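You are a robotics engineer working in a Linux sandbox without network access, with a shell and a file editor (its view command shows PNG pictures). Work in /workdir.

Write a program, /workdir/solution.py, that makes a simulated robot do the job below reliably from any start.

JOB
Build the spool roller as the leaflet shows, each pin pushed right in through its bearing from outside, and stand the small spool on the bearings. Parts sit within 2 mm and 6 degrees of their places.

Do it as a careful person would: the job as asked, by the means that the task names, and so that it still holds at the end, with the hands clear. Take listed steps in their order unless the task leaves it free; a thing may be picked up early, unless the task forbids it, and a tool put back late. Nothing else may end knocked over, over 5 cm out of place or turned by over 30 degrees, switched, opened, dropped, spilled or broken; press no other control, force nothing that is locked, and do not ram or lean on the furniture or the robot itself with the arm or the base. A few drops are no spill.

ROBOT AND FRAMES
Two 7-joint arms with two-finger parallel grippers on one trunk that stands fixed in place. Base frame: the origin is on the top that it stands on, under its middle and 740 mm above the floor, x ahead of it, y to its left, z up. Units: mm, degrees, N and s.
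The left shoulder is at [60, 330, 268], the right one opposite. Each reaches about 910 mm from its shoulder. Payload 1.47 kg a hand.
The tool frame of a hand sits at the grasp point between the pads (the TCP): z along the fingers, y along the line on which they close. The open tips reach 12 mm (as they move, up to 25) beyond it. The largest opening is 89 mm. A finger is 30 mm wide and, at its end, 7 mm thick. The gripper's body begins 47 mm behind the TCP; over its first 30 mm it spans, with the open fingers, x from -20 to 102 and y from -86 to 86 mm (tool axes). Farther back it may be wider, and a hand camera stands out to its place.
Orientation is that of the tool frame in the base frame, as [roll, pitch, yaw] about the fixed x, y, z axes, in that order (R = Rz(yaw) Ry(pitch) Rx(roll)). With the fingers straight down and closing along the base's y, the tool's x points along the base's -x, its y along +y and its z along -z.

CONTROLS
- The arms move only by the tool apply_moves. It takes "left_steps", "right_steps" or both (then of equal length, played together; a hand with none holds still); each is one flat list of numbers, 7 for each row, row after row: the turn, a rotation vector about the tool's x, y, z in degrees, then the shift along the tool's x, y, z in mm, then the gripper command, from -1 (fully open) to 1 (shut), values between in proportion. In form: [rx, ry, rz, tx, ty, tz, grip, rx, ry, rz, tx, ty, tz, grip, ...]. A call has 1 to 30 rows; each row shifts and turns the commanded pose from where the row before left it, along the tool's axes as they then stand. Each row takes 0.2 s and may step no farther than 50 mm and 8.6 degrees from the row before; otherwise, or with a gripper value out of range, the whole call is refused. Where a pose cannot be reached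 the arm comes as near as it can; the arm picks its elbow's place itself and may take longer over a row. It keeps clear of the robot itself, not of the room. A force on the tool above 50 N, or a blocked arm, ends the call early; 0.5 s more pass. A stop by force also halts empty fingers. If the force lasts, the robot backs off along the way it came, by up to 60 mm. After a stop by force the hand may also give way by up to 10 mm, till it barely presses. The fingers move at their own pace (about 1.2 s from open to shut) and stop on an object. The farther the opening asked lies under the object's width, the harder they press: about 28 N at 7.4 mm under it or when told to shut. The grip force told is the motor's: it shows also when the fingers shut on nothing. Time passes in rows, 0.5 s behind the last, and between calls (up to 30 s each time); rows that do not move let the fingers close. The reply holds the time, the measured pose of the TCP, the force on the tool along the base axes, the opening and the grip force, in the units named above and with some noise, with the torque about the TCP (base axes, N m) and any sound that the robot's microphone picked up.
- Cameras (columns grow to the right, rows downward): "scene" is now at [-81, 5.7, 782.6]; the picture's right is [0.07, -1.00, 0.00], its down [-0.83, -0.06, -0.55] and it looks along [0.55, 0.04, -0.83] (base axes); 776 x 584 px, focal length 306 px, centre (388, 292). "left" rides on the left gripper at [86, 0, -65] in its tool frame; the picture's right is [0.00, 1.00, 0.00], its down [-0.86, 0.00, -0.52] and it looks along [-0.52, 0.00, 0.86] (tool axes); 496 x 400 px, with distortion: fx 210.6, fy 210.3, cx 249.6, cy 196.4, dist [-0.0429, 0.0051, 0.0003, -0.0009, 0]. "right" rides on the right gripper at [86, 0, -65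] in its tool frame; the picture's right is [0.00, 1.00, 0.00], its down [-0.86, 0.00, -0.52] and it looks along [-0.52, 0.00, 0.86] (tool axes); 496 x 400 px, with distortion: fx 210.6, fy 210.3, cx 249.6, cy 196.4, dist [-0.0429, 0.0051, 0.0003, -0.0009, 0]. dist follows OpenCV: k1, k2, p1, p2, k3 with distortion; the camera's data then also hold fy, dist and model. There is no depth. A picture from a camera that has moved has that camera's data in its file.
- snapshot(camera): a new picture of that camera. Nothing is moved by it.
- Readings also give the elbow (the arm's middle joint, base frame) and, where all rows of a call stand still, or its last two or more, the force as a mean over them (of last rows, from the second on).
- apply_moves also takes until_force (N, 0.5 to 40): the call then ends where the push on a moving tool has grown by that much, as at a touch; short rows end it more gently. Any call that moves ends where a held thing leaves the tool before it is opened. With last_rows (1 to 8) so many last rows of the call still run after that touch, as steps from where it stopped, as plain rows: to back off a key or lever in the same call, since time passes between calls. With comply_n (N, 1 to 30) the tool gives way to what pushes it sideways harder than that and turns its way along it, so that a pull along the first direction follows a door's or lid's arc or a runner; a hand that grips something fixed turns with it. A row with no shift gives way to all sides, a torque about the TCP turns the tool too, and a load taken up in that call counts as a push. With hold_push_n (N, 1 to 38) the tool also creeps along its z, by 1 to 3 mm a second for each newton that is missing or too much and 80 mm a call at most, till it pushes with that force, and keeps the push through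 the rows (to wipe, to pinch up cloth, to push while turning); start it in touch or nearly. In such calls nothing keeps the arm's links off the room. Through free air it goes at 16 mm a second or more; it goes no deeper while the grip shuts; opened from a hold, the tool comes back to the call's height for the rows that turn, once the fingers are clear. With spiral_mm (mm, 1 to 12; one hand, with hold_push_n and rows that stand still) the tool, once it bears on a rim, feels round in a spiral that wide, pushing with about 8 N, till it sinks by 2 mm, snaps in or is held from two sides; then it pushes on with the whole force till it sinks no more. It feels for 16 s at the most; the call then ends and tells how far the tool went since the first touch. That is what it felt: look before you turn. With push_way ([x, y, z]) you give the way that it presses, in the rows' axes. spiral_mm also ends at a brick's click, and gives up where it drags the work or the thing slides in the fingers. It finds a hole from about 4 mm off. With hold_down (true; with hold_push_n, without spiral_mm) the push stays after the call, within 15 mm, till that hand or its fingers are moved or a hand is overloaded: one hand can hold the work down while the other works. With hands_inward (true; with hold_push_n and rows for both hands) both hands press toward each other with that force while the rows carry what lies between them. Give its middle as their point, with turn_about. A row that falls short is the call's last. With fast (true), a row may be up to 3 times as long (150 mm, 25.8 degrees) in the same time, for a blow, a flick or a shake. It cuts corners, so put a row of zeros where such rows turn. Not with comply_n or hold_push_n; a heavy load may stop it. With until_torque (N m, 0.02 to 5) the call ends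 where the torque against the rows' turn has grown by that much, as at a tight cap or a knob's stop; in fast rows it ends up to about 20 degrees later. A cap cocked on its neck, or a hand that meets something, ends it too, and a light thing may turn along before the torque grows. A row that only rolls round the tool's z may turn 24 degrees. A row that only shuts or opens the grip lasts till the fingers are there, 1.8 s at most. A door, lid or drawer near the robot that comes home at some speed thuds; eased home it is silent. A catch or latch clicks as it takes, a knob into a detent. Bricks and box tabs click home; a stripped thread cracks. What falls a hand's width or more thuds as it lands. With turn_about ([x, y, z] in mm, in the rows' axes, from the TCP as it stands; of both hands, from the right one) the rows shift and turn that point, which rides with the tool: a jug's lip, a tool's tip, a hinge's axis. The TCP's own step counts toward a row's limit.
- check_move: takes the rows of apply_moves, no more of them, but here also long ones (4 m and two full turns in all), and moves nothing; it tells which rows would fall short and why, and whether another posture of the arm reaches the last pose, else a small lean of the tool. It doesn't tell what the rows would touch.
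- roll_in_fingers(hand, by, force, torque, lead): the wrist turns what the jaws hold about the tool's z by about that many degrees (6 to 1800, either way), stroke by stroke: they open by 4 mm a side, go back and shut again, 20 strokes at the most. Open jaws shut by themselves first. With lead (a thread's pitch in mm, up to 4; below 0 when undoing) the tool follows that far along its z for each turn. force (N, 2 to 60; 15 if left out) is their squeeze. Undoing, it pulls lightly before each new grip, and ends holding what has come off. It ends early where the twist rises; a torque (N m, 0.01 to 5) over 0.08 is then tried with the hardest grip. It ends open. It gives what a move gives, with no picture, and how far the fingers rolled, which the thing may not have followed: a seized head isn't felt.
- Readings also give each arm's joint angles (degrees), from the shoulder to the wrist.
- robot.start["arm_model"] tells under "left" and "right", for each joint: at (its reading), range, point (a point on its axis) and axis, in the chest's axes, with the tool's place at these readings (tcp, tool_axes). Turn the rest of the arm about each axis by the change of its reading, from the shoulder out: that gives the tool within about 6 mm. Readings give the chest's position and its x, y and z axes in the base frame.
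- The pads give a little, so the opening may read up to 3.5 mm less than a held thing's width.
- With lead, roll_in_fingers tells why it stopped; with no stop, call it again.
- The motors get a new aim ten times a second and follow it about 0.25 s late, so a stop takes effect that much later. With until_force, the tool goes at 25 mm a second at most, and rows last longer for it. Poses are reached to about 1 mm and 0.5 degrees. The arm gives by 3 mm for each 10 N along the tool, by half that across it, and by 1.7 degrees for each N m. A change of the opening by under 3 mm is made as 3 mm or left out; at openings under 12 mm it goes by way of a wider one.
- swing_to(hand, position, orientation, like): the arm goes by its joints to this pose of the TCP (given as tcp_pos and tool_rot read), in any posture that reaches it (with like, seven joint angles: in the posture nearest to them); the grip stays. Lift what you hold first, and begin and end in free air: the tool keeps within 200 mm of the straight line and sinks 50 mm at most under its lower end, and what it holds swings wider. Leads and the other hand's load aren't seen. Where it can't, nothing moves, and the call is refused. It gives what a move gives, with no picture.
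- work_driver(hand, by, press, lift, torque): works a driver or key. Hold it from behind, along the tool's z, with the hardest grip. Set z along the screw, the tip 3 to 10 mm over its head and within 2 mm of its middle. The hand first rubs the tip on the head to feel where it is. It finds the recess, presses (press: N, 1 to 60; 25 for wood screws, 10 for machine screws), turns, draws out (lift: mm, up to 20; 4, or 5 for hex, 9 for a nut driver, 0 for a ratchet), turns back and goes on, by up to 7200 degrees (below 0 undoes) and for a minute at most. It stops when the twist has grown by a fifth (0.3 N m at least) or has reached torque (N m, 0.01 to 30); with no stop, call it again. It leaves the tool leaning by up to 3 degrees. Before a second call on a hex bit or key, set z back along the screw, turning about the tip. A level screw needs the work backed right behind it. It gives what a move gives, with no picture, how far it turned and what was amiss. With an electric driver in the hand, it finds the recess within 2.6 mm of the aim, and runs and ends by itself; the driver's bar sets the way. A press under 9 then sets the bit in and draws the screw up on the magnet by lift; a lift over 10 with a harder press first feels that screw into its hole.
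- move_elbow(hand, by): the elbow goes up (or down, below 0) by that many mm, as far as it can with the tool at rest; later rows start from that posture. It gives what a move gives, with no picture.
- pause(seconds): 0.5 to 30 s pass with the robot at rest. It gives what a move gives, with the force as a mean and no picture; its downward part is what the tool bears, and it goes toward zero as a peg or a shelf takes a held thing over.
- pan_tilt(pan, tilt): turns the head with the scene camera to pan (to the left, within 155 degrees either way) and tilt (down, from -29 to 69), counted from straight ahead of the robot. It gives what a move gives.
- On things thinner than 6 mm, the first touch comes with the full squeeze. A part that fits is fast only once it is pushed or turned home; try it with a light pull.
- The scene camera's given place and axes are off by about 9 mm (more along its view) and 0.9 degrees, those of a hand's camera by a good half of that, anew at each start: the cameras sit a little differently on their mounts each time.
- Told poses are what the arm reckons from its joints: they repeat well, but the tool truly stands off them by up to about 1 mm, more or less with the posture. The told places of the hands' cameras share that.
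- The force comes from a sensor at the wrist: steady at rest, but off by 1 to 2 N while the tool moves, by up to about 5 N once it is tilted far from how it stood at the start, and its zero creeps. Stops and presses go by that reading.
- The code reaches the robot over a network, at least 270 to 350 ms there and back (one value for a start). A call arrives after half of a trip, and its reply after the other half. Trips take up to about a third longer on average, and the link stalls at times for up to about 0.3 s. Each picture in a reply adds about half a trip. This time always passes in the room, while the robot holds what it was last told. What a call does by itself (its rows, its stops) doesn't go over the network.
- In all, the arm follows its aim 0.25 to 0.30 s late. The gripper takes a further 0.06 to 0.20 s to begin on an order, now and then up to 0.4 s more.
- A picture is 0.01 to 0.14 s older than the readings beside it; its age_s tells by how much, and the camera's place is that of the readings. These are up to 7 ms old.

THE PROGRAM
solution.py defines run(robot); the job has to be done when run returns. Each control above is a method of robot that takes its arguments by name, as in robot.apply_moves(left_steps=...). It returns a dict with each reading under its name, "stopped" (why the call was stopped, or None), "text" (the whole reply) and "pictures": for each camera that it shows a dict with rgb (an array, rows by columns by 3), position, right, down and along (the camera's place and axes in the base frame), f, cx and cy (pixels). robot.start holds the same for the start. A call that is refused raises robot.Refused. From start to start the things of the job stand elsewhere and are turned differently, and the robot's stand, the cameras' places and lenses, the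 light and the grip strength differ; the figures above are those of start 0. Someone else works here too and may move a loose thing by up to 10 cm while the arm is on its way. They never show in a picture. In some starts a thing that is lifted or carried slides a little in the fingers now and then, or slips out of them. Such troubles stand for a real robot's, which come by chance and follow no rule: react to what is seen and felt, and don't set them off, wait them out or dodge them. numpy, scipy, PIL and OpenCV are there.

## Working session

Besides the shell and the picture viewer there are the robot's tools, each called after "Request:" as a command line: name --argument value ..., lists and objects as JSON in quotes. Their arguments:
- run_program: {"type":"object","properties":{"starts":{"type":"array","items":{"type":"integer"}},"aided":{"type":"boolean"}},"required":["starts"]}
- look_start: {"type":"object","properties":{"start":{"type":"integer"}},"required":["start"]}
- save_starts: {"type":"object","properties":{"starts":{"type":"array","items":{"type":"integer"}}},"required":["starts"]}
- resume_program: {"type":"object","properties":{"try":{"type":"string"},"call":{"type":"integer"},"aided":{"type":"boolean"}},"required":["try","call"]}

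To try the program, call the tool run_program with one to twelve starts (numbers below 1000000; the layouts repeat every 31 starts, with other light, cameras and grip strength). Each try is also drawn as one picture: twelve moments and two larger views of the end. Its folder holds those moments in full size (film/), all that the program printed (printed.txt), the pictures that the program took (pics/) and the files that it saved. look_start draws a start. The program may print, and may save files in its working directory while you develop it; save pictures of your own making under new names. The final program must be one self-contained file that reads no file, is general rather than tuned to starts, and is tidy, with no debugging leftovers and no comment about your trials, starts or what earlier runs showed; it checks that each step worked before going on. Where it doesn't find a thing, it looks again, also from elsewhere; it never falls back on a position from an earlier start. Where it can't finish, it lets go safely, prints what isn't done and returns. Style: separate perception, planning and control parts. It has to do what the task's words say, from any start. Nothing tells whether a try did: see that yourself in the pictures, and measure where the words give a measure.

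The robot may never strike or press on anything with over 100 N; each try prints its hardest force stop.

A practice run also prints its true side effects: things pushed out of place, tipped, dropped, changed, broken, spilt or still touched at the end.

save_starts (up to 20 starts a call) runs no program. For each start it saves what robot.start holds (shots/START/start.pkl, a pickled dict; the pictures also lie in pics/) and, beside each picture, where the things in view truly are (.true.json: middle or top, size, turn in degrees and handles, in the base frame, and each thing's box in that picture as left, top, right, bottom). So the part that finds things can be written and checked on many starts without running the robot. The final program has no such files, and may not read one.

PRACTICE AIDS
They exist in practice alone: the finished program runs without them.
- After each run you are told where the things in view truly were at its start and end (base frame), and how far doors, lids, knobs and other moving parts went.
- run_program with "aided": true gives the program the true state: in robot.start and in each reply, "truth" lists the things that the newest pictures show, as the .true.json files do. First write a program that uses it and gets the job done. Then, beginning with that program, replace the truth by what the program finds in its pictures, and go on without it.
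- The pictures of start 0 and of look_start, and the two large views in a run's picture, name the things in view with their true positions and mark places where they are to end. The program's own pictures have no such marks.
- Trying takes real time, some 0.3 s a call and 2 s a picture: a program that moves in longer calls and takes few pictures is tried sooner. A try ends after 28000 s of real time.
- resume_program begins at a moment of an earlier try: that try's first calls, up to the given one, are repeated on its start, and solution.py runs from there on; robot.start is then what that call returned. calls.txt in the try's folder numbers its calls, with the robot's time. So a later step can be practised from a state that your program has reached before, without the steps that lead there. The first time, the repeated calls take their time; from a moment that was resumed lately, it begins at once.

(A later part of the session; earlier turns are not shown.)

Request:
resume_program --try "008_start21" --call 94 --aided true

```text
start 21: the program ran to its end; ended at 253 s after 90 calls; force stops 0; side effects: none; picture: runs/010_start21/film.png
truly, at the start (base frame, mm): roller base middle [513.0, -58.0, 22.0], turned 69.0 degrees; skate bearing middle [399.0, -402.0, 21.0], turned 92.0 degrees; axle pin middle [494.0, -399.0, 11.0], turned 92.0 degrees; skate bearing middle [397.0, -346.0, 21.0], turned 92.0 degrees; axle pin middle [492.0, -343.0, 11.0], turned 92.0 degrees; skate bearing middle [395.0, -290.0, 21.0], turned 92.0 degrees; axle pin middle [480.0, -287.0, 11.0], turned 92.0 degrees; skate bearing middle [393.0, -234.0, 21.0], turned 92.0 degrees; axle pin middle [478.0, -231.0, 11.0], turned 92.0 degrees; small spool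 middle [462.0, 244.0, 76.0], turned 111.0 degrees; leaflet middle [194.0, -47.0, 133.0], turned 96.0 degrees; roller parts tray middle [446.0, -317.0, 9.0], turned 92.0 degrees; small spool tray middle [462.0, 244.0, 8.0], turned 111.0 degrees
truly, at the end (base frame, mm): roller base middle [516.0, -56.0, 22.0], turned 69.0 degrees; skate bearing middle [521.0, -101.0, 25.0], turned 69.0 degrees; axle pin middle [464.0, -79.0, 26.0], turned 68.0 degrees; skate bearing middle [482.0, -86.0, 25.0], turned 69.0 degrees; axle pin middle [492.0, -343.0, 11.0], turned 92.0 degrees; skate bearing middle [549.0, -26.0, 25.0], turned 69.0 degrees; axle pin middle [480.0, -287.0, 11.0], turned 92.0 degrees; skate bearing middle [511.0, -12.0, 25.0], turned 69.0 degrees; axle pin middle [555.0, -116.0, 19.0], turned -74.0 degrees; small spool middle [462.0, 244.0, 76.0], turned 111.0 degrees; roller parts tray middle [446.0, -317.0, 9.0], turned 92.0 degrees; small spool tray middle [462.0, 244.0, 8.0], turned 111.0 degrees; leaflet middle [194.0, -47.0, 133.0], turned 96.0 degrees
[]
2 [-0.36  0.51  0.49 -0.03  0.25  0.04] [453.5 -78.3  45.3] F [-0.73  0.06 -0.  ] T [ 0.07  0.02 -0.03] 14.8 27.9  []
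4 [-0.05  0.7   0.48 -0.03  0.25  0.04] [455.6 -79.3  45.3] F [-1.27  0.59  0.2 ] T [ 0.02  0.02 -0.03] 14.8 27.5  []
base 3 [512.55 -57.84  -0.9    0.18   0.29  68.45] 0.27
base 4 [512.45 -57.94  -1.46   0.3    0.37  67.78] 0.33
pin 5 [ 482.01 -231.16   11.23   -0.     -0.   -177.37] 0.9180327868852459
down [-0.36 -0.8   0.23  0.1   0.2  -0.17] [ 498.6 -229.6   30.4] F [-0.42  0.38  0.4 ] T [0.07 0.07 0.02] 29.6 0.1  []
grip [ 0.04 -0.78  0.03  0.1   0.3  -0.17] [ 499.  -229.6   30.6] F [-0.01  0.2  -0.  ] T [0.03 0.01 0.01] 14.8 27.6  []
base 6 [520.23 -55.32  -1.44   0.38   0.28  73.84] 0.8372093023255814
held [ 1.08  0.09  1.54  0.   -4.43 -0.02] 0.7058823529411765
-25 [ 1.97  0.97 -2.84  0.19 -0.06 -0.06] [ 583.1 -116.2   46.2] F [ 1.38  2.38 -4.52] T [ 0.04 -0.16 -0.07] 14.8 28.2  []
-22 [ 3.62  0.63 -3.13  0.29  0.04  0.04] [ 581.9 -115.5   46.5] F [ 3.13  1.56 -4.53] T [-0.02 -0.1  -0.05] 14.8 28.1  []
-19 [ 3.48 -0.12 -3.    0.29  0.14  0.04] [ 579.1 -113.9   46.4] F [ 3.06  1.27 -4.22] T [-0.02 -0.07 -0.04] 14.8 28.1  []
-16 [ 2.84 -0.11 -3.08  0.29  0.04  0.04] [ 575.6 -112.9   46.5] F [ 3.09  1.05 -4.73] T [ 0.05 -0.1  -0.02] 14.8 28.1  []
-13 [ 2.86  0.02 -3.45  0.29  0.04  0.04] [ 572.7 -112.2   46.9] F [ 3.71  1.39 -4.93] T [ 0.06 -0.12  0.  ] 14.8 27.5  []
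-10 [ 3.43 -0.1  -3.33  0.29  0.04  0.04] [ 570.4 -111.4   46.8] F [ 3.61  1.42 -4.73] T [ 0.01 -0.06 -0.02] 14.8 27.6  []
-8 [ 3.21 -0.19 -3.62  0.29  0.14  0.04] [ 568.3 -110.7   47.1] F [ 3.88  0.51 -4.72] T [ 0.03 -0.08  0.  ] 14.8 28.2  []
-6 [ 3.57 -0.45 -4.1   0.29  0.04  0.04] [ 566.8 -110.    47.6] F [ 3.38  1.37 -6.03] T [ 0.02 -0.09 -0.02] 14.8 27.6  []
-4 [ 3.64 -0.3  -4.09  0.39  0.14  0.04] [ 564.9 -109.6   47.6] F [ 4.05  0.75 -6.13] T [ 0.04 -0.07  0.  ] 14.8 27.9  []
-2 [ 4.1   0.14 -4.28  0.39  0.14  0.04] [ 563.3 -109.6   47.8] F [ 5.    0.79 -6.13] T [ 0.05 -0.11 -0.01] 14.8 27.7  []
0 [ 4.31 -0.28 -4.36  0.29  0.14  0.04] [ 561.7 -108.7   47.9] F [ 4.92  1.24 -6.33] T [-0.01 -0.09 -0.01] 14.8 28.0  []
2 [ 3.93 -0.21 -4.65  0.39  0.24  0.04] [ 559.4 -108.1   48.2] F [ 4.74  1.28 -6.13] T [ 0.   -0.09 -0.02] 14.8 27.9  []
4 [ 5.2  -0.21 -5.14  0.49  0.34  0.04] [ 558.7 -107.9   48.7] F [ 5.32  0.37 -6.81] T [ 0.01 -0.03  0.01] 14.8 28.3  []
base 7 [517.18 -55.01  -2.36   0.39   0.39  73.77] 0.47
base 8 [514.98 -55.8    0.33   0.17   0.47  69.23] 0.78
```

```bash
cd /workdir; head -21 runs/010_start21/printed.txt
```

```text
pin 1 [ 488.21 -398.98   11.08    0.      0.      2.12] 0.8785714285714286
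down [ 0.18 -0.1  -0.12  0.1  -0.1   0.12] [ 471.4 -399.5   30.6] F [ 0.2   0.11 -0.2 ] T [0.   0.   0.01] 29.6 0.1  []
grip [ 0.27  0.   -0.32  0.1  -0.1   0.12] [ 471.5 -399.6   30.8] F [ 0.3  -0.09 -0.3 ] T [-0.03 -0.    0.02] 14.8 27.9  []
base 2 [512.95 -57.57   0.21   0.09   0.15  69.24] 0.7106598984771574
held [ 0.4   0.02  0.12  0.   -0.97  0.2 ] 0.7813765182186235
-25 [-0.07  0.58  0.96 -0.03  0.25  0.14] [428.5 -68.9  44.9] F [-0.04 -0.09 -0.1 ] T [-0.01  0.    0.01] 14.8 27.7  []
-22 [ 0.1   0.77  0.75 -0.03  0.25  0.14] [431.4 -70.2  45.1] F [-0.13 -0.06 -0.3 ] T [-0.    0.04  0.02] 14.8 27.8  []
-19 [ 0.41  0.48  0.64 -0.03  0.25  0.14] [434.6 -71.1  45.2] F [ 0.32 -0.55 -0.3 ] T [-0.01  0.   -0.01] 14.8 28.0  []
-16 [-0.25  0.44  0.84 -0.03  0.25  0.14] [436.8 -71.9  45. ] F [ 0.12 -0.26 -0.3 ] T [ 0.04  0.03 -0.01] 14.8 27.5  []
-13 [-0.11  0.54  0.63 -0.03  0.25  0.14] [439.7 -73.1  45.2] F [ 0.02 -0.22 -0.4 ] T [ 0.02  0.02 -0.02] 14.8 28.0  []
-10 [ 0.    0.85  0.82 -0.03  0.25  0.14] [442.5 -74.5  45. ] F [-1.34  0.41 -0.3 ] T [-0.01 -0.01 -0.01] 14.8 27.8  []
-8 [-0.18  0.28  0.62 -0.03  0.25  0.14] [444.4 -74.6  45.2] F [-0.56  0.21 -0.4 ] T [0.01 0.06 0.  ] 14.8 28.1  []
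-6 [-0.12  0.35  0.61 -0.03  0.25  0.14] [446.3 -75.4  45.2] F [-1.26  0.05 -0.1 ] T [ 0.02  0.02 -0.01] 14.8 27.9  []
-4 [ 0.07  0.48  0.6  -0.03  0.25  0.14] [448.3 -76.3  45.2] F [-0.49 -0.45 -0.2 ] T [0. 0. 0.] 14.8 27.7  []
-2 [ 0.07  0.69  0.4  -0.03  0.25  0.14] [450.1 -77.2  45.4] F [-1.41  0.22 -0.7 ] T [ 0.03 -0.01  0.  ] 14.8 27.6  []
0 [-0.18  0.24  0.39 -0.03  0.25  0.14] [451.9 -77.4  45.4] F [-1.19  1.1  -0.6 ] T [-0.01  0.01  0.02] 14.8 28.0  []
2 [-0.36  0.51  0.49 -0.03  0.25  0.04] [453.5 -78.3  45.3] F [-0.73  0.06 -0.  ] T [ 0.07  0.02 -0.03] 14.8 27.9  []
4 [-0.05  0.7   0.48 -0.03  0.25  0.04] [455.6 -79.3  45.3] F [-1.27  0.59  0.2 ] T [ 0.02  0.02 -0.03] 14.8 27.5  []
base 3 [512.55 -57.84  -0.9    0.18   0.29  68.45] 0.27
base 4 [512.45 -57.94  -1.46   0.3    0.37  67.78] 0.33
pin 5 [ 482.01 -231.16   11.23   -0.     -0.   -177.37] 0.9180327868852459
```

```bash
cd /workdir && ls && ls src dev runs && cat src/a_geometry.py src/b_models.py
```

```text
dev
pics
runs
shots
solution.py
src
start0
tab.py
dev:
crop.py
dbg.py
e1.py
e2.py
e3.py
exp_common.py
f1.py
f2.py
f3.py
fit0.py
kin0.py
lib0.py
mk.sh
mont.py
t1.py
t2.py
view.py
x1.pkl
x2.pkl

runs:
002_start1
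004_start2
005_start21
006_start21
007_start21
008_start21
009_start21
010_start21

src:
a_geometry.py
b_models.py
c_picture.py
e_control.py
"""Builds the spool roller: four bearings into the forks, four pins through them, the spool on top.

Parts of this file: geometry, part models, perception, planning, control, the job.
Lengths are mm, angles degrees, forces N; a pose is a 4 x 4 matrix in the robot's base frame.
"""
import itertools

import cv2
import numpy as np
from numpy.linalg import inv, norm
from scipy.spatial.transform import Rotation


# ======================================================================================
# Geometry
# ======================================================================================

def frame(position=(0, 0, 0), rotation=None):
    pose = np.eye(4)
    pose[:3, 3] = position
    if rotation is not None:
        pose[:3, :3] = rotation
    return pose


def shift(x=0.0, y=0.0, z=0.0):
    return frame((x, y, z))


def turn(axis, angle):
    return frame(rotation=Rotation.from_euler(axis, angle, degrees=True).as_matrix())


def twist(six):
    """The pose given by a shift and a rotation vector."""
    return frame(six[:3], Rotation.from_rotvec(six[3:], degrees=True).as_matrix())


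def rotation_vector(pose):
    return Rotation.from_matrix(pose[:3, :3]).as_rotvec(degrees=True)


def upright(x, y, yaw, z=0.0):
    return shift(x, y, z) @ turn('z', yaw)


def heading(pose):
    return float(np.degrees(np.arctan2(pose[1, 0], pose[0, 0])))


def wrap(angle, period=360.0):
    return (angle + period / 2) % period - period / 2


def moved(pose, points):
    return np.asarray(points, float) @ pose[:3, :3].T + pose[:3, 3]


def apart(a, b):
    """How far two poses stand from each other."""
    return float(norm(a[:3, 3] - b[:3, 3]))


def unit(vectors):
    return vectors / np.maximum(norm(vectors, axis=-1, keepdims=True), 1e-9)


FINGERS_DOWN = turn('x', 180)


class Shape:
    """A union of convex solids, with the edges by which it is recognised in a picture."""

    def __init__(self):
        self.normals, self.offsets, self.first_plane = np.zeros((0, 3)), np.zeros(0), []
        self.edges, self.corners = np.zeros((0, 4, 3)), []

    def loft(self, a, b, edges='abs'):
        """Adds the solid between two rings; edges picks those of ring a, ring b and the sides."""
        middle = (a.mean(0) + b.mean(0)) / 2
        next_a, next_b = np.roll(a, -1, 0), np.roll(b, -1, 0)

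        def outward(normal, point):
            return unit(normal) * np.sign(((point - middle) * normal).sum(-1, keepdims=True))

        sides = outward(np.cross(next_b - a, b - next_a), (a + b) / 2)
        cap_a = outward(np.cross(a - a.mean(0), next_a - a.mean(0)).sum(0), a[0])
        cap_b = outward(np.cross(b - b.mean(0), next_b - b.mean(0)).sum(0), b[0])
        self.first_plane.append(len(self.normals))
        self.normals = np.vstack([self.normals, cap_a, cap_b, sides])
        self.offsets = np.r_[self.offsets, cap_a @ a[0], cap_b @ b[0], (sides * a).sum(1)]
        self.corners.append(np.vstack([a, b]))
        kinds = {'a': (a, next_a, cap_a, sides), 'b': (b, next_b, cap_b, sides),
                 's': (a, b, np.roll(sides, 1, 0), sides)}
        for kind in edges:
            self.edges = np.vstack([self.edges, np.stack(np.broadcast_arrays(*kinds[kind]), 1)])
        return self

    def prism(self, outline, axis, start, end, edges='abs', mirror=(1, 1, 1)):
        return self.loft(ring(outline, axis, start) * mirror, ring(outline, axis, end) * mirror, edges)

    def box(self, xs, ys, zs, edges='abs'):
        return self.prism(rectangle(xs, ys), 2, zs[0], zs[1], edges)

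    def mark(self, loop, normal):
        """Adds a closed line on a face, such as the rim of a hole."""
        line = np.broadcast_arrays(loop, np.roll(loop, -1, 0), np.array(normal, float), np.zeros(3))
        self.edges = np.vstack([self.edges, np.stack(line, 1)])
        return self

    def hides(self, eye, points):
        """Which points the shape hides from the eye."""
        rate = (points - eye) @ self.normals.T
        reach = (self.offsets - 0.12 - self.normals @ eye) / np.where(abs(rate) < 1e-9, 1e-9, rate)
        enter = np.maximum.reduceat(np.where(rate < 0, reach, -1e9), self.first_plane, axis=1)
        leave = np.minimum.reduceat(np.where(rate >= 0, reach, 1e9), self.first_plane, axis=1)
        return ((enter < leave) & (enter < 1) & (leave > 0)).any(1)

    def edge_points(self, eye, spacing, outline_only=False):
        """Points on the edges that the eye sees, and the edges' directions there."""
        a, b, face0, face1 = self.edges.transpose(1, 0, 2)
        front0, front1 = ((eye - a) * face0).sum(1) > 0, ((eye - a) * face1).sum(1) > 0
        crease = front0 & front1 & ((face0 * face1).sum(1) < 0.8)
        used = np.flatnonzero((front0 != front1) | crease)
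        counts = np.maximum(1, np.round(norm(b - a, axis=1)[used] / spacing)).astype(int)
        index = np.repeat(used, counts)
        share = np.concatenate([(np.arange(n) + 0.5) / n for n in counts])
        points = a[index] + share[:, None] * (b - a)[index]
        outward = (face0 + face1)[index]
        if outline_only:
            sight = unit(points - eye)
            aside = unit(outward - sight * (outward * sight).sum(1, keepdims=True))
            seen = ~self.hides(eye, eye + 3 * (points + 0.5 * aside - eye))
        else:
            seen = ~self.hides(eye, points + 0.25 * outward)
        return points[seen], unit(b - a)[index][seen]


def arc(x, y, radius, start, end, count):
    angles = np.radians(np.linspace(start, end, count))
    return list(zip(x + radius * np.cos(angles), y + radius * np.sin(angles)))


def circle(x, y, radius, count, phase=0.0):
    return arc(x, y, radius, phase, phase + 360 - 360 / count, count)


def rectangle(xs, ys):
    return [(xs[0], ys[0]), (xs[1], ys[0]), (xs[1], ys[1]), (xs[0], ys[1])]


def ring(outline, axis, level):
    """A flat outline set at a level along an axis."""
    return np.insert(np.array(outline, float), axis, level, axis=1)


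# ======================================================================================
# Part models
# ======================================================================================
# Roller base: origin on the table under its middle, x along its length, y along the pins.
FORK_X, SLOT_Y, FORK_FACE_Y = 40.0, 21.0, 33.0
CHEEK_TOP, AXLE_Z, TAB_TOP = 33.8, 26.0, 44.0
FORKS = list(itertools.product((-1, 1), (-1, 1)))
# Bearing: origin in its middle, y along its axis.
BEARING_RADIUS, BEARING_WIDTH, BEARING_REST_Z = 11.0, 7.0, 21.0
# Pin: origin on its axis where head and shaft meet, x toward the tip.
HEAD_LENGTH, HEAD_WIDTH, SHAFT_LENGTH, PIN_REST_Z = 14.0, 15.0, 24.0, 11.5
# Spool: origin in its middle, y along its axis.
SPOOL_RADIUS, SPOOL_WIDTH, SPOOL_REST_Z = 70.0, 46.0, 75.5
SPOOL_SEATED_Z = AXLE_Z + np.sqrt((SPOOL_RADIUS + BEARING_RADIUS) ** 2 - FORK_X ** 2)
# Gripper, in the tool frame.
FULL_OPENING, FINGER_HALF_WIDTH = 89.0, 15.0
CAMERA_MOUNT = frame((86, 0, -65), Rotation.from_euler('xyz', (-31.15, 0, 90), degrees=True).as_matrix())


def base_shape():
    plate = [point for k, (sx, sy) in enumerate(((1, 1), (-1, 1), (-1, -1), (1, -1)))
             for point in arc(sx * 62.8, sy * 30.8, 12.2, 90 * k, 90 * k + 90, 6)]
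    shape = Shape().prism(plate, 2, 6.2, 7.0, 'b')
    cheek = ([(27.2, 7), (52.85, 7)] + arc(48.85, CHEEK_TOP - 4, 4, 0, 90, 5)
             + arc(31.2, CHEEK_TOP - 4, 4, 90, 180, 5))
    for sx, sy in FORKS:
        mirror = (sx, sy, 1)
        shape.prism(cheek, 1, 9, 17, mirror=mirror).prism(cheek, 1, 25.1, 32.9, mirror=mirror)
        shape.prism(rectangle((27.2, 52.85), (7, 22.9)), 1, 16.5, 25.6, 's', mirror)
    tab = [(24.6, 7), (31.05, 7), (31.05, TAB_TOP), (28.8, TAB_TOP), (24.6, 36.2)]
    for sy in (-1, 1):
        shape.prism(tab, 0, -12, 12, mirror=(1, sy, 1))
    return shape


def bearing_shape():
    shape = Shape().prism(circle(0, 0, BEARING_RADIUS, 32), 1, -BEARING_WIDTH / 2, BEARING_WIDTH / 2)
    for side, seal_rim in itertools.product((-1, 1), (5.4, 9.6)):
        shape.mark(ring(circle(0, 0, seal_rim, 24), 1, side * BEARING_WIDTH / 2), (0, side, 0))
    return shape


def pin_shape():
    shaft = circle(0, 0, 3.8, 24)
    shape = Shape().prism(circle(0, 0, 8.0, 8, 22.5), 0, 0.2 - HEAD_LENGTH, 0)
    shape.prism(shaft, 0, -0.5, SHAFT_LENGTH - 2.35, 'bs')
    return shape.loft(ring(shaft, 0, SHAFT_LENGTH - 2.35), ring(circle(0, 0, 2, 24), 0, SHAFT_LENGTH), 'bs')


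def spool_shape():
    shape = Shape().prism(circle(0, 0, 58.4, 48), 1, -18.7, 18.7)
    for side in (-1, 1):
        shape.prism(circle(0, 0, SPOOL_RADIUS, 60), 1, side * 19, side * SPOOL_WIDTH / 2)
    return shape


def tip_reach(opening):
    """How far the finger tips reach beyond the TCP; they swing on links as they open."""
    return -31.3 + float(np.sqrt(54.85 ** 2 - (opening / 2 - 8.9) ** 2))


def finger_shape(opening):
    inner, tip, shape = opening / 2 + 0.2, tip_reach(opening), Shape()
    for side in (-1, 1):
        shape.box((-14.75, 14.75), (side * inner, side * (inner + 7)), (tip - 32, tip), 'bs')
        shape.box((-7.8, 7.8), (side * (inner + 6), side * (inner + 13.6)), (tip - 32, tip - 10.4), 'bs')
    return shape


def gripper_screen(opening, margin):
    """All of the gripper that stands in its own camera's view, grown by a margin."""
    inner, tip, shape = opening / 2 - margin, tip_reach(opening) + margin, Shape()
    for side in (-1, 1):
        shape.box((-15 - margin, 15 + margin), (side * inner, side * (inner + 7 + 2 * margin)), (-60, tip))
        shape.box((-8 - margin, 8 + margin), (side * inner, side * (inner + 14 + 2 * margin)), (-60, tip - 10))
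    return shape.box((-20, 20), (-150, 150), (-62, tip - 34))


BASE, BEARING, PIN, SPOOL = base_shape(), bearing_shape(), pin_shape(), spool_shape()


def bearing_seat(fork):
    """A bearing's place in a fork, in the base's frame."""
    return shift(fork[0] * FORK_X, fork[1] * SLOT_Y, AXLE_Z)


def pin_seat(fork):
    """A pin's place in a fork, in the base's frame."""
    return upright(fork[0] * FORK_X, fork[1] * FORK_FACE_Y, -90 * fork[1], AXLE_Z)
```

```bash
cd /workdir && cat src/c_picture.py src/e_control.py
```

```text
# ======================================================================================
# Perception: pictures and model fitting
# ======================================================================================

class Picture:
    """A picture with its camera's pose; of a hand camera also with the tool's pose and opening."""

    def __init__(self, data, tool=None, opening=None, mount=None):
        self.rgb, self.tool, self.opening = data['rgb'], tool, opening
        self.smooth = cv2.GaussianBlur(self.rgb.astype(np.float32), (0, 0), 0.6)
        self.size = np.array(self.rgb.shape[1::-1])
        self.focal = np.array([data['f'], data.get('fy', data['f'])])
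        self.centre = np.array([data['cx'], data['cy']]) - 0.5
        self.lens = np.array(data.get('dist', np.zeros(5)), float)
        if tool is None:
            self.pose = frame(data['position'], np.array([data['right'], data['down'], data['along']]).T)
        else:
            self.pose = tool @ mount

    def pixels(self, points):
        """Where points given in the camera's frame show."""
        x, y = np.moveaxis(points[..., :2] / np.maximum(points[..., 2:], 1.0), -1, 0)
        k1, k2, p1, p2, k3 = self.lens
        r2 = x * x + y * y
        near = np.minimum(r2, 4.0)
        gain = 1 + near * (k1 + near * (k2 + near * k3))
        bent = np.stack([x * gain + 2 * p1 * x * y + p2 * (r2 + 2 * x * x),
                         y * gain + 2 * p2 * x * y + p1 * (r2 + 2 * y * y)], -1)
        return np.clip(bent * self.focal + self.centre, -5000, 5000)

    def project(self, points):
        return self.pixels(moved(inv(self.pose), points))

    def on_level(self, pixels, z):
        """The points at height z that show at these pixels."""
        flat = ((np.asarray(pixels, float) - self.centre) / self.focal).reshape(-1, 1, 2)
        flat = cv2.undistortPoints(flat, np.eye(3), self.lens).reshape(-1, 2)
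        rays = np.c_[flat, np.ones(len(flat))] @ self.pose[:3, :3].T
        return self.pose[:3, 3] + rays * ((z - self.pose[2, 3]) / np.minimum(rays[:, 2:], -1e-3))

    def holds(self, pixels, border=4):
        return ((pixels >= border) & (pixels < self.size - 1 - border)).all(-1)

    def sample(self, image, pixels, smooth=cv2.INTER_LINEAR):
        return cv2.remap(image, pixels.astype(np.float32), None, smooth, borderMode=cv2.BORDER_REPLICATE)

    def silhouette(self, shape, pose):
        mask, to_camera = np.zeros(self.rgb.shape[:2], np.uint8), inv(self.pose) @ pose
        for corners in shape.corners:
            hull = cv2.convexHull(np.round(self.pixels(moved(to_camera, corners)) * 8).astype(np.int32))
            cv2.fillConvexPoly(mask, hull, 1, shift=3)
        return mask > 0

    def screens(self, margin=1.5):
        """What of the hand stands in the view, as (shape, pose) pairs."""
        return [] if self.tool is None else [(gripper_screen(self.opening, margin), self.tool)]

    def find_edges(self, pixels, normals, reach):
        """Along each normal, the offset to the likeliest edge, and that edge's strength."""
        offsets = np.arange(-reach - 1, reach + 1.01, 0.5)
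        lines = pixels[:, None] + offsets[None, :, None] * normals[:, None]
        along = normals[:, None, ::-1] * (-1, 1)
        profile = sum(self.sample(self.smooth, lines + k * along, cv2.INTER_CUBIC) for k in (-1, 0, 1)) / 3
        slope, offsets = norm(profile[:, 2:] - profile[:, :-2], axis=2), offsets[1:-1]
        peak = (slope[:, 1:-1] >= slope[:, 2:]) & (slope[:, 1:-1] > slope[:, :-2])
        merit = peak * np.sqrt(slope[:, 1:-1]) * np.exp(-(offsets[1:-1] / reach) ** 2)
        rows, best = np.arange(len(pixels)), merit.argmax(1) + 1
        before, top, after = slope[rows, best - 1], slope[rows, best], slope[rows, best + 1]
        fine = 0.25 * (before - after) / np.minimum(before - 2 * top + after, -1e-6)
        return offsets[best] + fine, top * (merit.max(1) > 0)


class Sighting:
    """A shape in a picture; place gives its pose in the camera's frame from the fitted values."""

    def __init__(self, picture, shape, place, screens=(), spacing=1.0, outline_only=False):
        self.picture, self.shape, self.place = picture, shape, place
        self.screens, self.spacing, self.outline_only = screens, spacing, outline_only
        self.expected, self.support = 0, 0.0

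    def match(self, values, reach):
        """Pairs the shape's visible edge points with edges of the picture."""
        picture, pose = self.picture, self.place(values)
        points, ways = self.shape.edge_points(inv(pose)[:3, 3], self.spacing, self.outline_only)
        pixels = picture.pixels(moved(pose, points))
        normals = unit(picture.pixels(moved(pose, points + 0.1 * ways)) - pixels)[:, ::-1] * (1, -1)
        seen = picture.holds(pixels)
        for screen, screen_pose in self.screens:
            camera = inv(screen_pose) @ picture.pose
            seen &= ~screen.hides(camera[:3, 3], moved(camera @ pose, points))
        self.points, self.normals, self.expected = points[seen], normals[seen], int(seen.sum())
        self.targets, self.weights = pixels[seen], np.zeros(self.expected)
        if self.expected:
            offsets, strength = picture.find_edges(self.targets, self.normals, reach)
            self.targets = self.targets + offsets[:, None] * self.normals
            self.weights = np.minimum(strength / 20, 1) * (strength > 4)

    def misfit(self, values):
        pixels = self.picture.pixels(moved(self.place(values), self.points))
        return ((pixels - self.targets) * self.normals).sum(1)


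def fit_edges(sightings, spread, reaches):
    """The values, around zero with the given spread, that lay the shapes on the pictures' edges."""
    spread = np.array(spread, float)
    free, values = np.flatnonzero(spread), np.zeros(len(spread))
    prior = 0.5 / spread[free] ** 2

    def misfit(at):
        return np.concatenate([sighting.misfit(at) for sighting in sightings])

    for reach in reaches:
        for sighting in sightings:
            sighting.match(values, reach)
        weights, error = np.concatenate([s.weights for s in sightings]), misfit(values)
        slopes = np.stack([misfit(values + 0.01 * np.eye(len(values))[k]) - error for k in free], 1) / 0.01
        step = np.zeros(len(free))
        for _ in range(10):
            trust = weights / (1 + ((error + slopes @ step) / max(0.35, reach / 4)) ** 2) ** 1.5
            step = -np.linalg.solve(slopes.T @ (slopes * trust[:, None]) + np.diag(prior),
                                    slopes.T @ (trust * error) + prior * values[free])
        values[free] += step
    for sighting in sightings:
        on_edge = (abs(sighting.misfit(values)) < 0.8) & (sighting.weights > 0)
        sighting.support = on_edge.sum() / max(sighting.expected, 1)
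    return values


def fit_pose(picture, shape, guess, spread, reaches, screens=None, spacing=1.0):
    """A shape's pose near a guess, and the share of its edges that the picture bears out."""
    start = inv(picture.pose) @ guess
    sighting = Sighting(picture, shape, lambda v: start @ twist(v),
                        picture.screens() if screens is None else screens, spacing)
    pose = guess @ twist(fit_edges([sighting], spread, reaches))
    return pose, (sighting.support if sighting.expected >= 25 else 0.0)


# ======================================================================================
# Control
# ======================================================================================

class Arm:
    """One arm with its gripper and camera; it moves to poses given in the base frame."""

    def __init__(self, robot, side):
        self.robot, self.side, self.reply = robot, side, robot.start
        self.aim, self.mount = self.pose, CAMERA_MOUNT
        self.grip = self.grip_for(self.opening)

    def reading(self, name):
        return np.array(self.reply[f'{self.side}_{name}'], float)

    @property
    def pose(self):
        turned = Rotation.from_euler('xyz', self.reading('tool_rot'), degrees=True)
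        return frame(self.reading('tcp_pos'), turned.as_matrix())

    @property
    def joints(self):
        return self.reading('joint angles')

    @property
    def opening(self):
        return float(self.reading('opening'))

    @staticmethod
    def grip_for(opening):
        return float(np.interp(opening, (0, 14.8, 21.9, 44.9, 66.8, 88.7), (1, 0.66, 0.5, 0, -0.5, -1)))

    def send(self, rows, **options):
        """Plays rows; tells whether they ran to their end."""
        steps = [float(value) for row in rows for value in (*row, self.grip)]
        self.reply = self.robot.apply_moves(**{f'{self.side}_steps': steps}, **options)
        return not self.reply['stopped']

    def move(self, goal, step=30.0, **options):
        """Goes straight to a pose, a step each row; tells whether nothing stopped it on the way."""
        start = self.aim
        way, swing = goal[:3, 3] - start[:3, 3], rotation_vector(inv(start) @ goal)
        count = int(max(1, np.ceil(norm(way) / step), np.ceil(norm(swing) / 7)))
        stations = [shift(*way * k / count) @ start @ twist(np.r_[0, 0, 0, swing * k / count])
                    for k in range(count + 1)]
        rows = [np.r_[swing / count, (inv(a) @ b)[:3, 3]] for a, b in zip(stations, stations[1:])]
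        for first in range(0, count, 30):
            if not self.send(rows[first:first + 30], **options):
                self.aim = self.pose
                if 'on the row' in self.reply['stopped']:
                    share = (self.aim[:3, 3] - start[:3, 3]) @ way / max(way @ way, 1e-9)
                    self.aim = shift(*way * share) @ start @ twist(np.r_[0, 0, 0, swing * share])
                return False
        self.aim = goal
        return True

    def swing(self, goal, joints):
        """Goes by the joints to a pose, in the posture nearest to the given one."""
        angles = Rotation.from_matrix(goal[:3, :3]).as_euler('xyz', degrees=True)
        self.reply = self.robot.swing_to(hand=self.side, position=goal[:3, 3].tolist(),
                                         orientation=angles.tolist(), like=[float(q) for q in joints])
        self.aim = self.pose if self.reply['stopped'] else goal
        return not self.reply['stopped']

    def set_opening(self, opening):
        self.grip = self.grip_for(opening)
        self.send([np.zeros(6)])

    def rest(self, seconds=0.5):
        """Lets the arm settle; gives the mean force on the tool."""
        self.reply = self.robot.pause(seconds=seconds)
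        return self.reading('ft_force')

    def look(self):
        self.rest()
        data = self.robot.snapshot(camera=self.side)['pictures'][self.side]
        return Picture(data, self.pose, self.opening, self.mount)
```

```bash
cd /workdir && cat dev/mk.sh dev/dbg.py dev/kin0.py dev/exp_common.py dev/view.py dev/e1.py dev/e3.py
```

```text
cd /workdir; cat src/[a-e]_*.py dev/dbg.py dev/kin0.py dev/exp_common.py $1 > solution.py
import pickle as _pk
np.set_printoptions(precision=2,suppress=True,linewidth=170)
_n=[0]
def _wrap_look():
    old=Picture.__init__
    def init(self,data,tool=None,opening=None,mount=None):
        old(self,data,tool,opening,mount)
        _n[0]+=1; self.n=_n[0]
        if SAVE: _pk.dump(dict(data=data,tool=tool,opening=opening,mount=mount),open(f'p{_n[0]:03d}.pkl','wb'))
    Picture.__init__=init
SAVE=True
_wrap_look()
def six(T): return np.r_[T[:3,3],rotation_vector(T)].round(2)
def truths(reply):
    T={}
    for t in reply.get('truth',[]): T.setdefault(t['name'],[]).append(t)
    return T
class Kin:
    def __init__(s,start,h):
        m=start['arm_model'][h]; s.h=h
        c=np.array(start['chest position'],float)
        s.at=np.array(m['at']); s.rng=np.array(m['range']); s.pt=np.array(m['point'])+c
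        s.ax=np.array(m['axis']); s.ax/=np.linalg.norm(s.ax,axis=1)[:,None]
        s.tcp=np.array(m['tcp'])+c; s.R=Rot.from_matrix(np.array(m['tool_axes']).T).as_matrix()
    def fk(s,q):
        Rs=Rot.from_rotvec(s.ax*np.radians(np.array(q)-s.at)[:,None]).as_matrix()
        R=np.eye(3);t=np.zeros(3);P=[];A=[]
        for i in range(7):
            P.append(R@s.pt[i]+t);A.append(R@s.ax[i])
            t=t+R@(s.pt[i]-Rs[i]@s.pt[i]);R=R@Rs[i]
        return R@s.tcp+t,R@s.R,np.array(P),np.array(A)
    def ik(s,p,R,j3=0.):
        best=None
        sg=-1 if s.h=='left' else 1
        az=np.degrees(np.arctan2(p[1]-s.pt[0][1],p[0]-s.pt[0][0]))
        for j7 in (-120,0,120):
            q=np.array([sg*az,10,j3,100,0,70,j7],float)
            idx=[0,1,3,4,5,6]
            for it in range(60):
                p0,R0,P,A=s.fk(q)
                e=np.r_[p-p0,200*Rot.from_matrix(R@R0.T).as_rotvec()]
                if np.abs(e).max()<.02: break
                J=np.vstack([np.cross(A,p0-P).T,200*A.T])[:,idx]
                d=np.degrees(np.linalg.solve(J.T@J+25*np.eye(6),J.T@e))
                q[idx]+=d*min(1,20/np.abs(d).max())
            else: continue
            q=(q+180)%360-180
            if np.all(q>s.rng[:,0]) and np.all(q<s.rng[:,1]): return q
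        return None
def swing(r,h,p,R,j3=0):
    k=Kin(r.r.start,h); p=np.array(p,float); q=k.ik(p,R,j3)
    if q is None: print('no ik',p); return False
    try:
        r.last=r.r.swing_to(hand=h,position=[float(x) for x in p],orientation=[float(x) for x in Rot.from_matrix(R).as_euler('xyz',degrees=True)],like=[float(x) for x in q])
    except r.r.Refused as e:
        print('refused',e); return False
    a,Q=r.pose(h)
    print('swing',h,p.round(1),'err',(a-p).round(1),Rot.from_matrix(R.T@Q).as_rotvec(degrees=True).round(1),r.last['stopped'],q.round(0),r.last[h+'_joint angles'],r.last['time_s'])
    return True
def setgrip(r,h,g):
    r.grip[h]=g
    r.last=r.r.apply_moves(**{h+'_steps':[0,0,0,0,0,0,g]})
    print('grip',g,r.last[h+'_opening'],r.last[h+'_gripper_force'],r.last['time_s'])
from scipy.spatial.transform import Rotation as Rot
def tool_at(p,h): return upright(p[0],p[1],h,p[2])@FINGERS_DOWN
def goto(a,T,j3=0):
    q=Kin(a.robot.start,a.side).ik(T[:3,3],T[:3,:3],j3); assert q is not None,T
    a.swing(T,q)
def calib(a,p):
    S=[Sighting(p,finger_shape(p.opening),lambda v: inv(twist(v)@CAMERA_MOUNT),outline_only=True)]
    v=fit_edges(S,[6,6,6,.6,.6,.6],[20,16,12,8,5,3,2,1.5]);a.mount=twist(v)@CAMERA_MOUNT;p.pose=p.tool@a.mount
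    print('calib',v,S[0].support)
def st(a,t=''): 
    print(t,six(inv(a.aim)@a.pose),a.pose[:3,3],'F',a.pose[:3,:3].T@a.reading('ft_force'),'T',a.pose[:3,:3].T@a.reading('torque'),a.opening,a.reading('gripper_force'),(a.reply['stopped'] or '')[:70],[l for l in a.reply['text'].split('\n') if 'sound' in l or 'heard' in l or 'click' in l])
def see_base(a,B):
    p=a.look();B,s=fit_pose(p,BASE,B,[5,5,1,.3,.3,3],[8,5,3,2,1.5],spacing=1.5);print('base',p.n,six(B),round(s,2));return B
import glob,sys,pickle
for _f in sorted(glob.glob('/workdir/src/[a-z]_*.py')): exec(open(_f).read())
np.set_printoptions(precision=2,suppress=True,linewidth=170)
def six(T): return np.r_[T[:3,3],rotation_vector(T)].round(2)
def load(run,n,mount=None):
    d=pickle.load(open(glob.glob(f'/workdir/runs/{run:03d}_*')[0]+f'/p{n:03d}.pkl','rb'))
    if mount is not None: d['mount']=mount
    return Picture(**d)
def draw(p,items=(),sc=3,box=None,gamma=1):
    im=(255*(p.rgb[...,::-1]/255.)**gamma).astype(np.uint8)
    im=cv2.resize(im,None,fx=sc,fy=sc,interpolation=cv2.INTER_CUBIC);al=[]
    for k,(shape,T) in enumerate(items):
        P,_=shape.edge_points((inv(T)@p.pose)[:3,3],1.0);uv=p.project(moved(T,P));al.append(uv)
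        for q in (uv+.5)*sc-.5: cv2.circle(im,tuple(int(x) for x in q*16),11,[(0,0,255),(255,0,255),(255,0,0),(0,255,0)][k%4],-1,cv2.LINE_AA,4)
    if box is None and al:
        uv=np.vstack(al);box=[*np.maximum(uv.min(0)-8,0),*(uv.max(0)+8)]
    if box is None: return im
    x0,y0,x1,y1=[int(b*sc) for b in box]
    return im[y0:y1,x0:x1]
def mont(ims,cols,f='/workdir/pics/m.png'):
    h=max(i.shape[0] for i in ims); w=max(i.shape[1] for i in ims)
    ims=[cv2.copyMakeBorder(i,0,h-i.shape[0],0,w-i.shape[1],0) for i in ims]
    while len(ims)%cols: ims.append(ims[0]*0)
    cv2.imwrite(f,np.vstack([np.hstack(ims[i:i+cols]) for i in range(0,len(ims),cols)]))
def run(robot):
    T=truths(robot.start);L=Arm(robot,'left');R=Arm(robot,'right')
    goto(L,tool_at([450,250,350],0))
    b=T['roller base'][0];B=upright(*b['centre'][:2],b['yaw'])
    goto(R,tool_at([*b['centre'][:2],110],b['yaw']-90))
    calib(R,R.look()); B=see_base(R,B)
    for k,fork in enumerate(FORKS):
        t=T['skate bearing'][k];K=upright(*t['centre'][:2],t['yaw'],21)
        R.set_opening(22)
        goto(R,tool_at([*K[:2,3],100],t['yaw']))
        R.move(tool_at([*K[:2,3],68],t['yaw']))
        p=R.look();K2,s=fit_pose(p,BEARING,K,[1,1,.5,0,0,1],[3,2,1.5],spacing=.7);print('bearing',p.n,six(K2),s)
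        G=tool_at([*K[:2,3],32-8+23.5],t['yaw'])
        R.move(G,step=5,until_force=5);st(R,'down');R.set_opening(0);st(R,'grip');R.rest();st(R)
        R.move(shift(z=55)@G,step=12);st(R,'up')
        S=B@bearing_seat(fork)
        goto(R,tool_at([*S[:2,3],100],heading(B)))
        R.move(tool_at([*S[:2,3],33.8+14+23.5+6],heading(B)),step=8)
        B=see_base(R,B);S=B@bearing_seat(fork);st(R,'over')
        R.move(tool_at([*S[:2,3],B[2,3]+33.8+23.5-3],heading(B)),step=4,until_force=3);st(R,'in');R.rest();st(R)
        R.move(R.aim@shift(z=-1.5));R.look()
        R.set_opening(13);st(R,'open');R.move(shift(z=40)@R.aim);R.look()
def run(robot):
    R=Arm(robot,'right');R.mount=twist(np.array([6.39,-4.65,-0.15,0.21,-0.12,0.43]))@CAMERA_MOUNT
    B=upright(513,-58.3,69.25)
    for P,fork,sg in ((upright(494,-399,2,11.5)@shift(-5),(-1,1),1),(upright(478,-231,182,11.5)@shift(-5),(-1,-1),-1)):
        R.set_opening(30);R.move(shift(z=100-R.pose[2,3])@R.aim)
        H=shift(-17,0,19.4)@(np.eye(4) if sg>0 else turn('z',180))@FINGERS_DOWN
        goto(R,shift(z=70)@P@H);R.move(shift(z=22)@P@H)
        p=R.look();P,s=fit_pose(p,PIN,P,[3,3,.3,0,0,3],[6,4,3,2,1.5],spacing=.7);print('pin',p.n,six(P),s)
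        R.move(P@H,step=5,until_force=5);st(R,'down');R.set_opening(0);st(R,'grip')
        R.move(shift(z=70)@R.aim,step=12)
        S=B@pin_seat(fork)
        goto(R,shift(z=60)@S@shift(-30)@H)
        R.move(S@shift(-30)@H,step=10)
        p=R.look();B,s=fit_pose(p,BASE,B,[5,5,1,.3,.3,3],[8,5,3,2,1.5],spacing=1.5);print('base',p.n,six(B),s)
        Q,s=fit_pose(p,PIN,p.tool@inv(H),[2,.5,2,0,5,1],[5,3,2,1.5],screens=p.screens(.3),spacing=.7);print('held',six(H@inv(p.tool)@Q),s)
        S=B@pin_seat(fork)
        for d in (-25,-22,-19,-16,-13,-10,-8,-6,-4,-2,0,2,4):
            R.move(S@shift(d)@H,step=3,until_force=25);R.rest();st(R,d)
        B=see_base(R,B)
        R.set_opening(25);R.move(shift(z=40)@R.aim);B=see_base(R,B)
```

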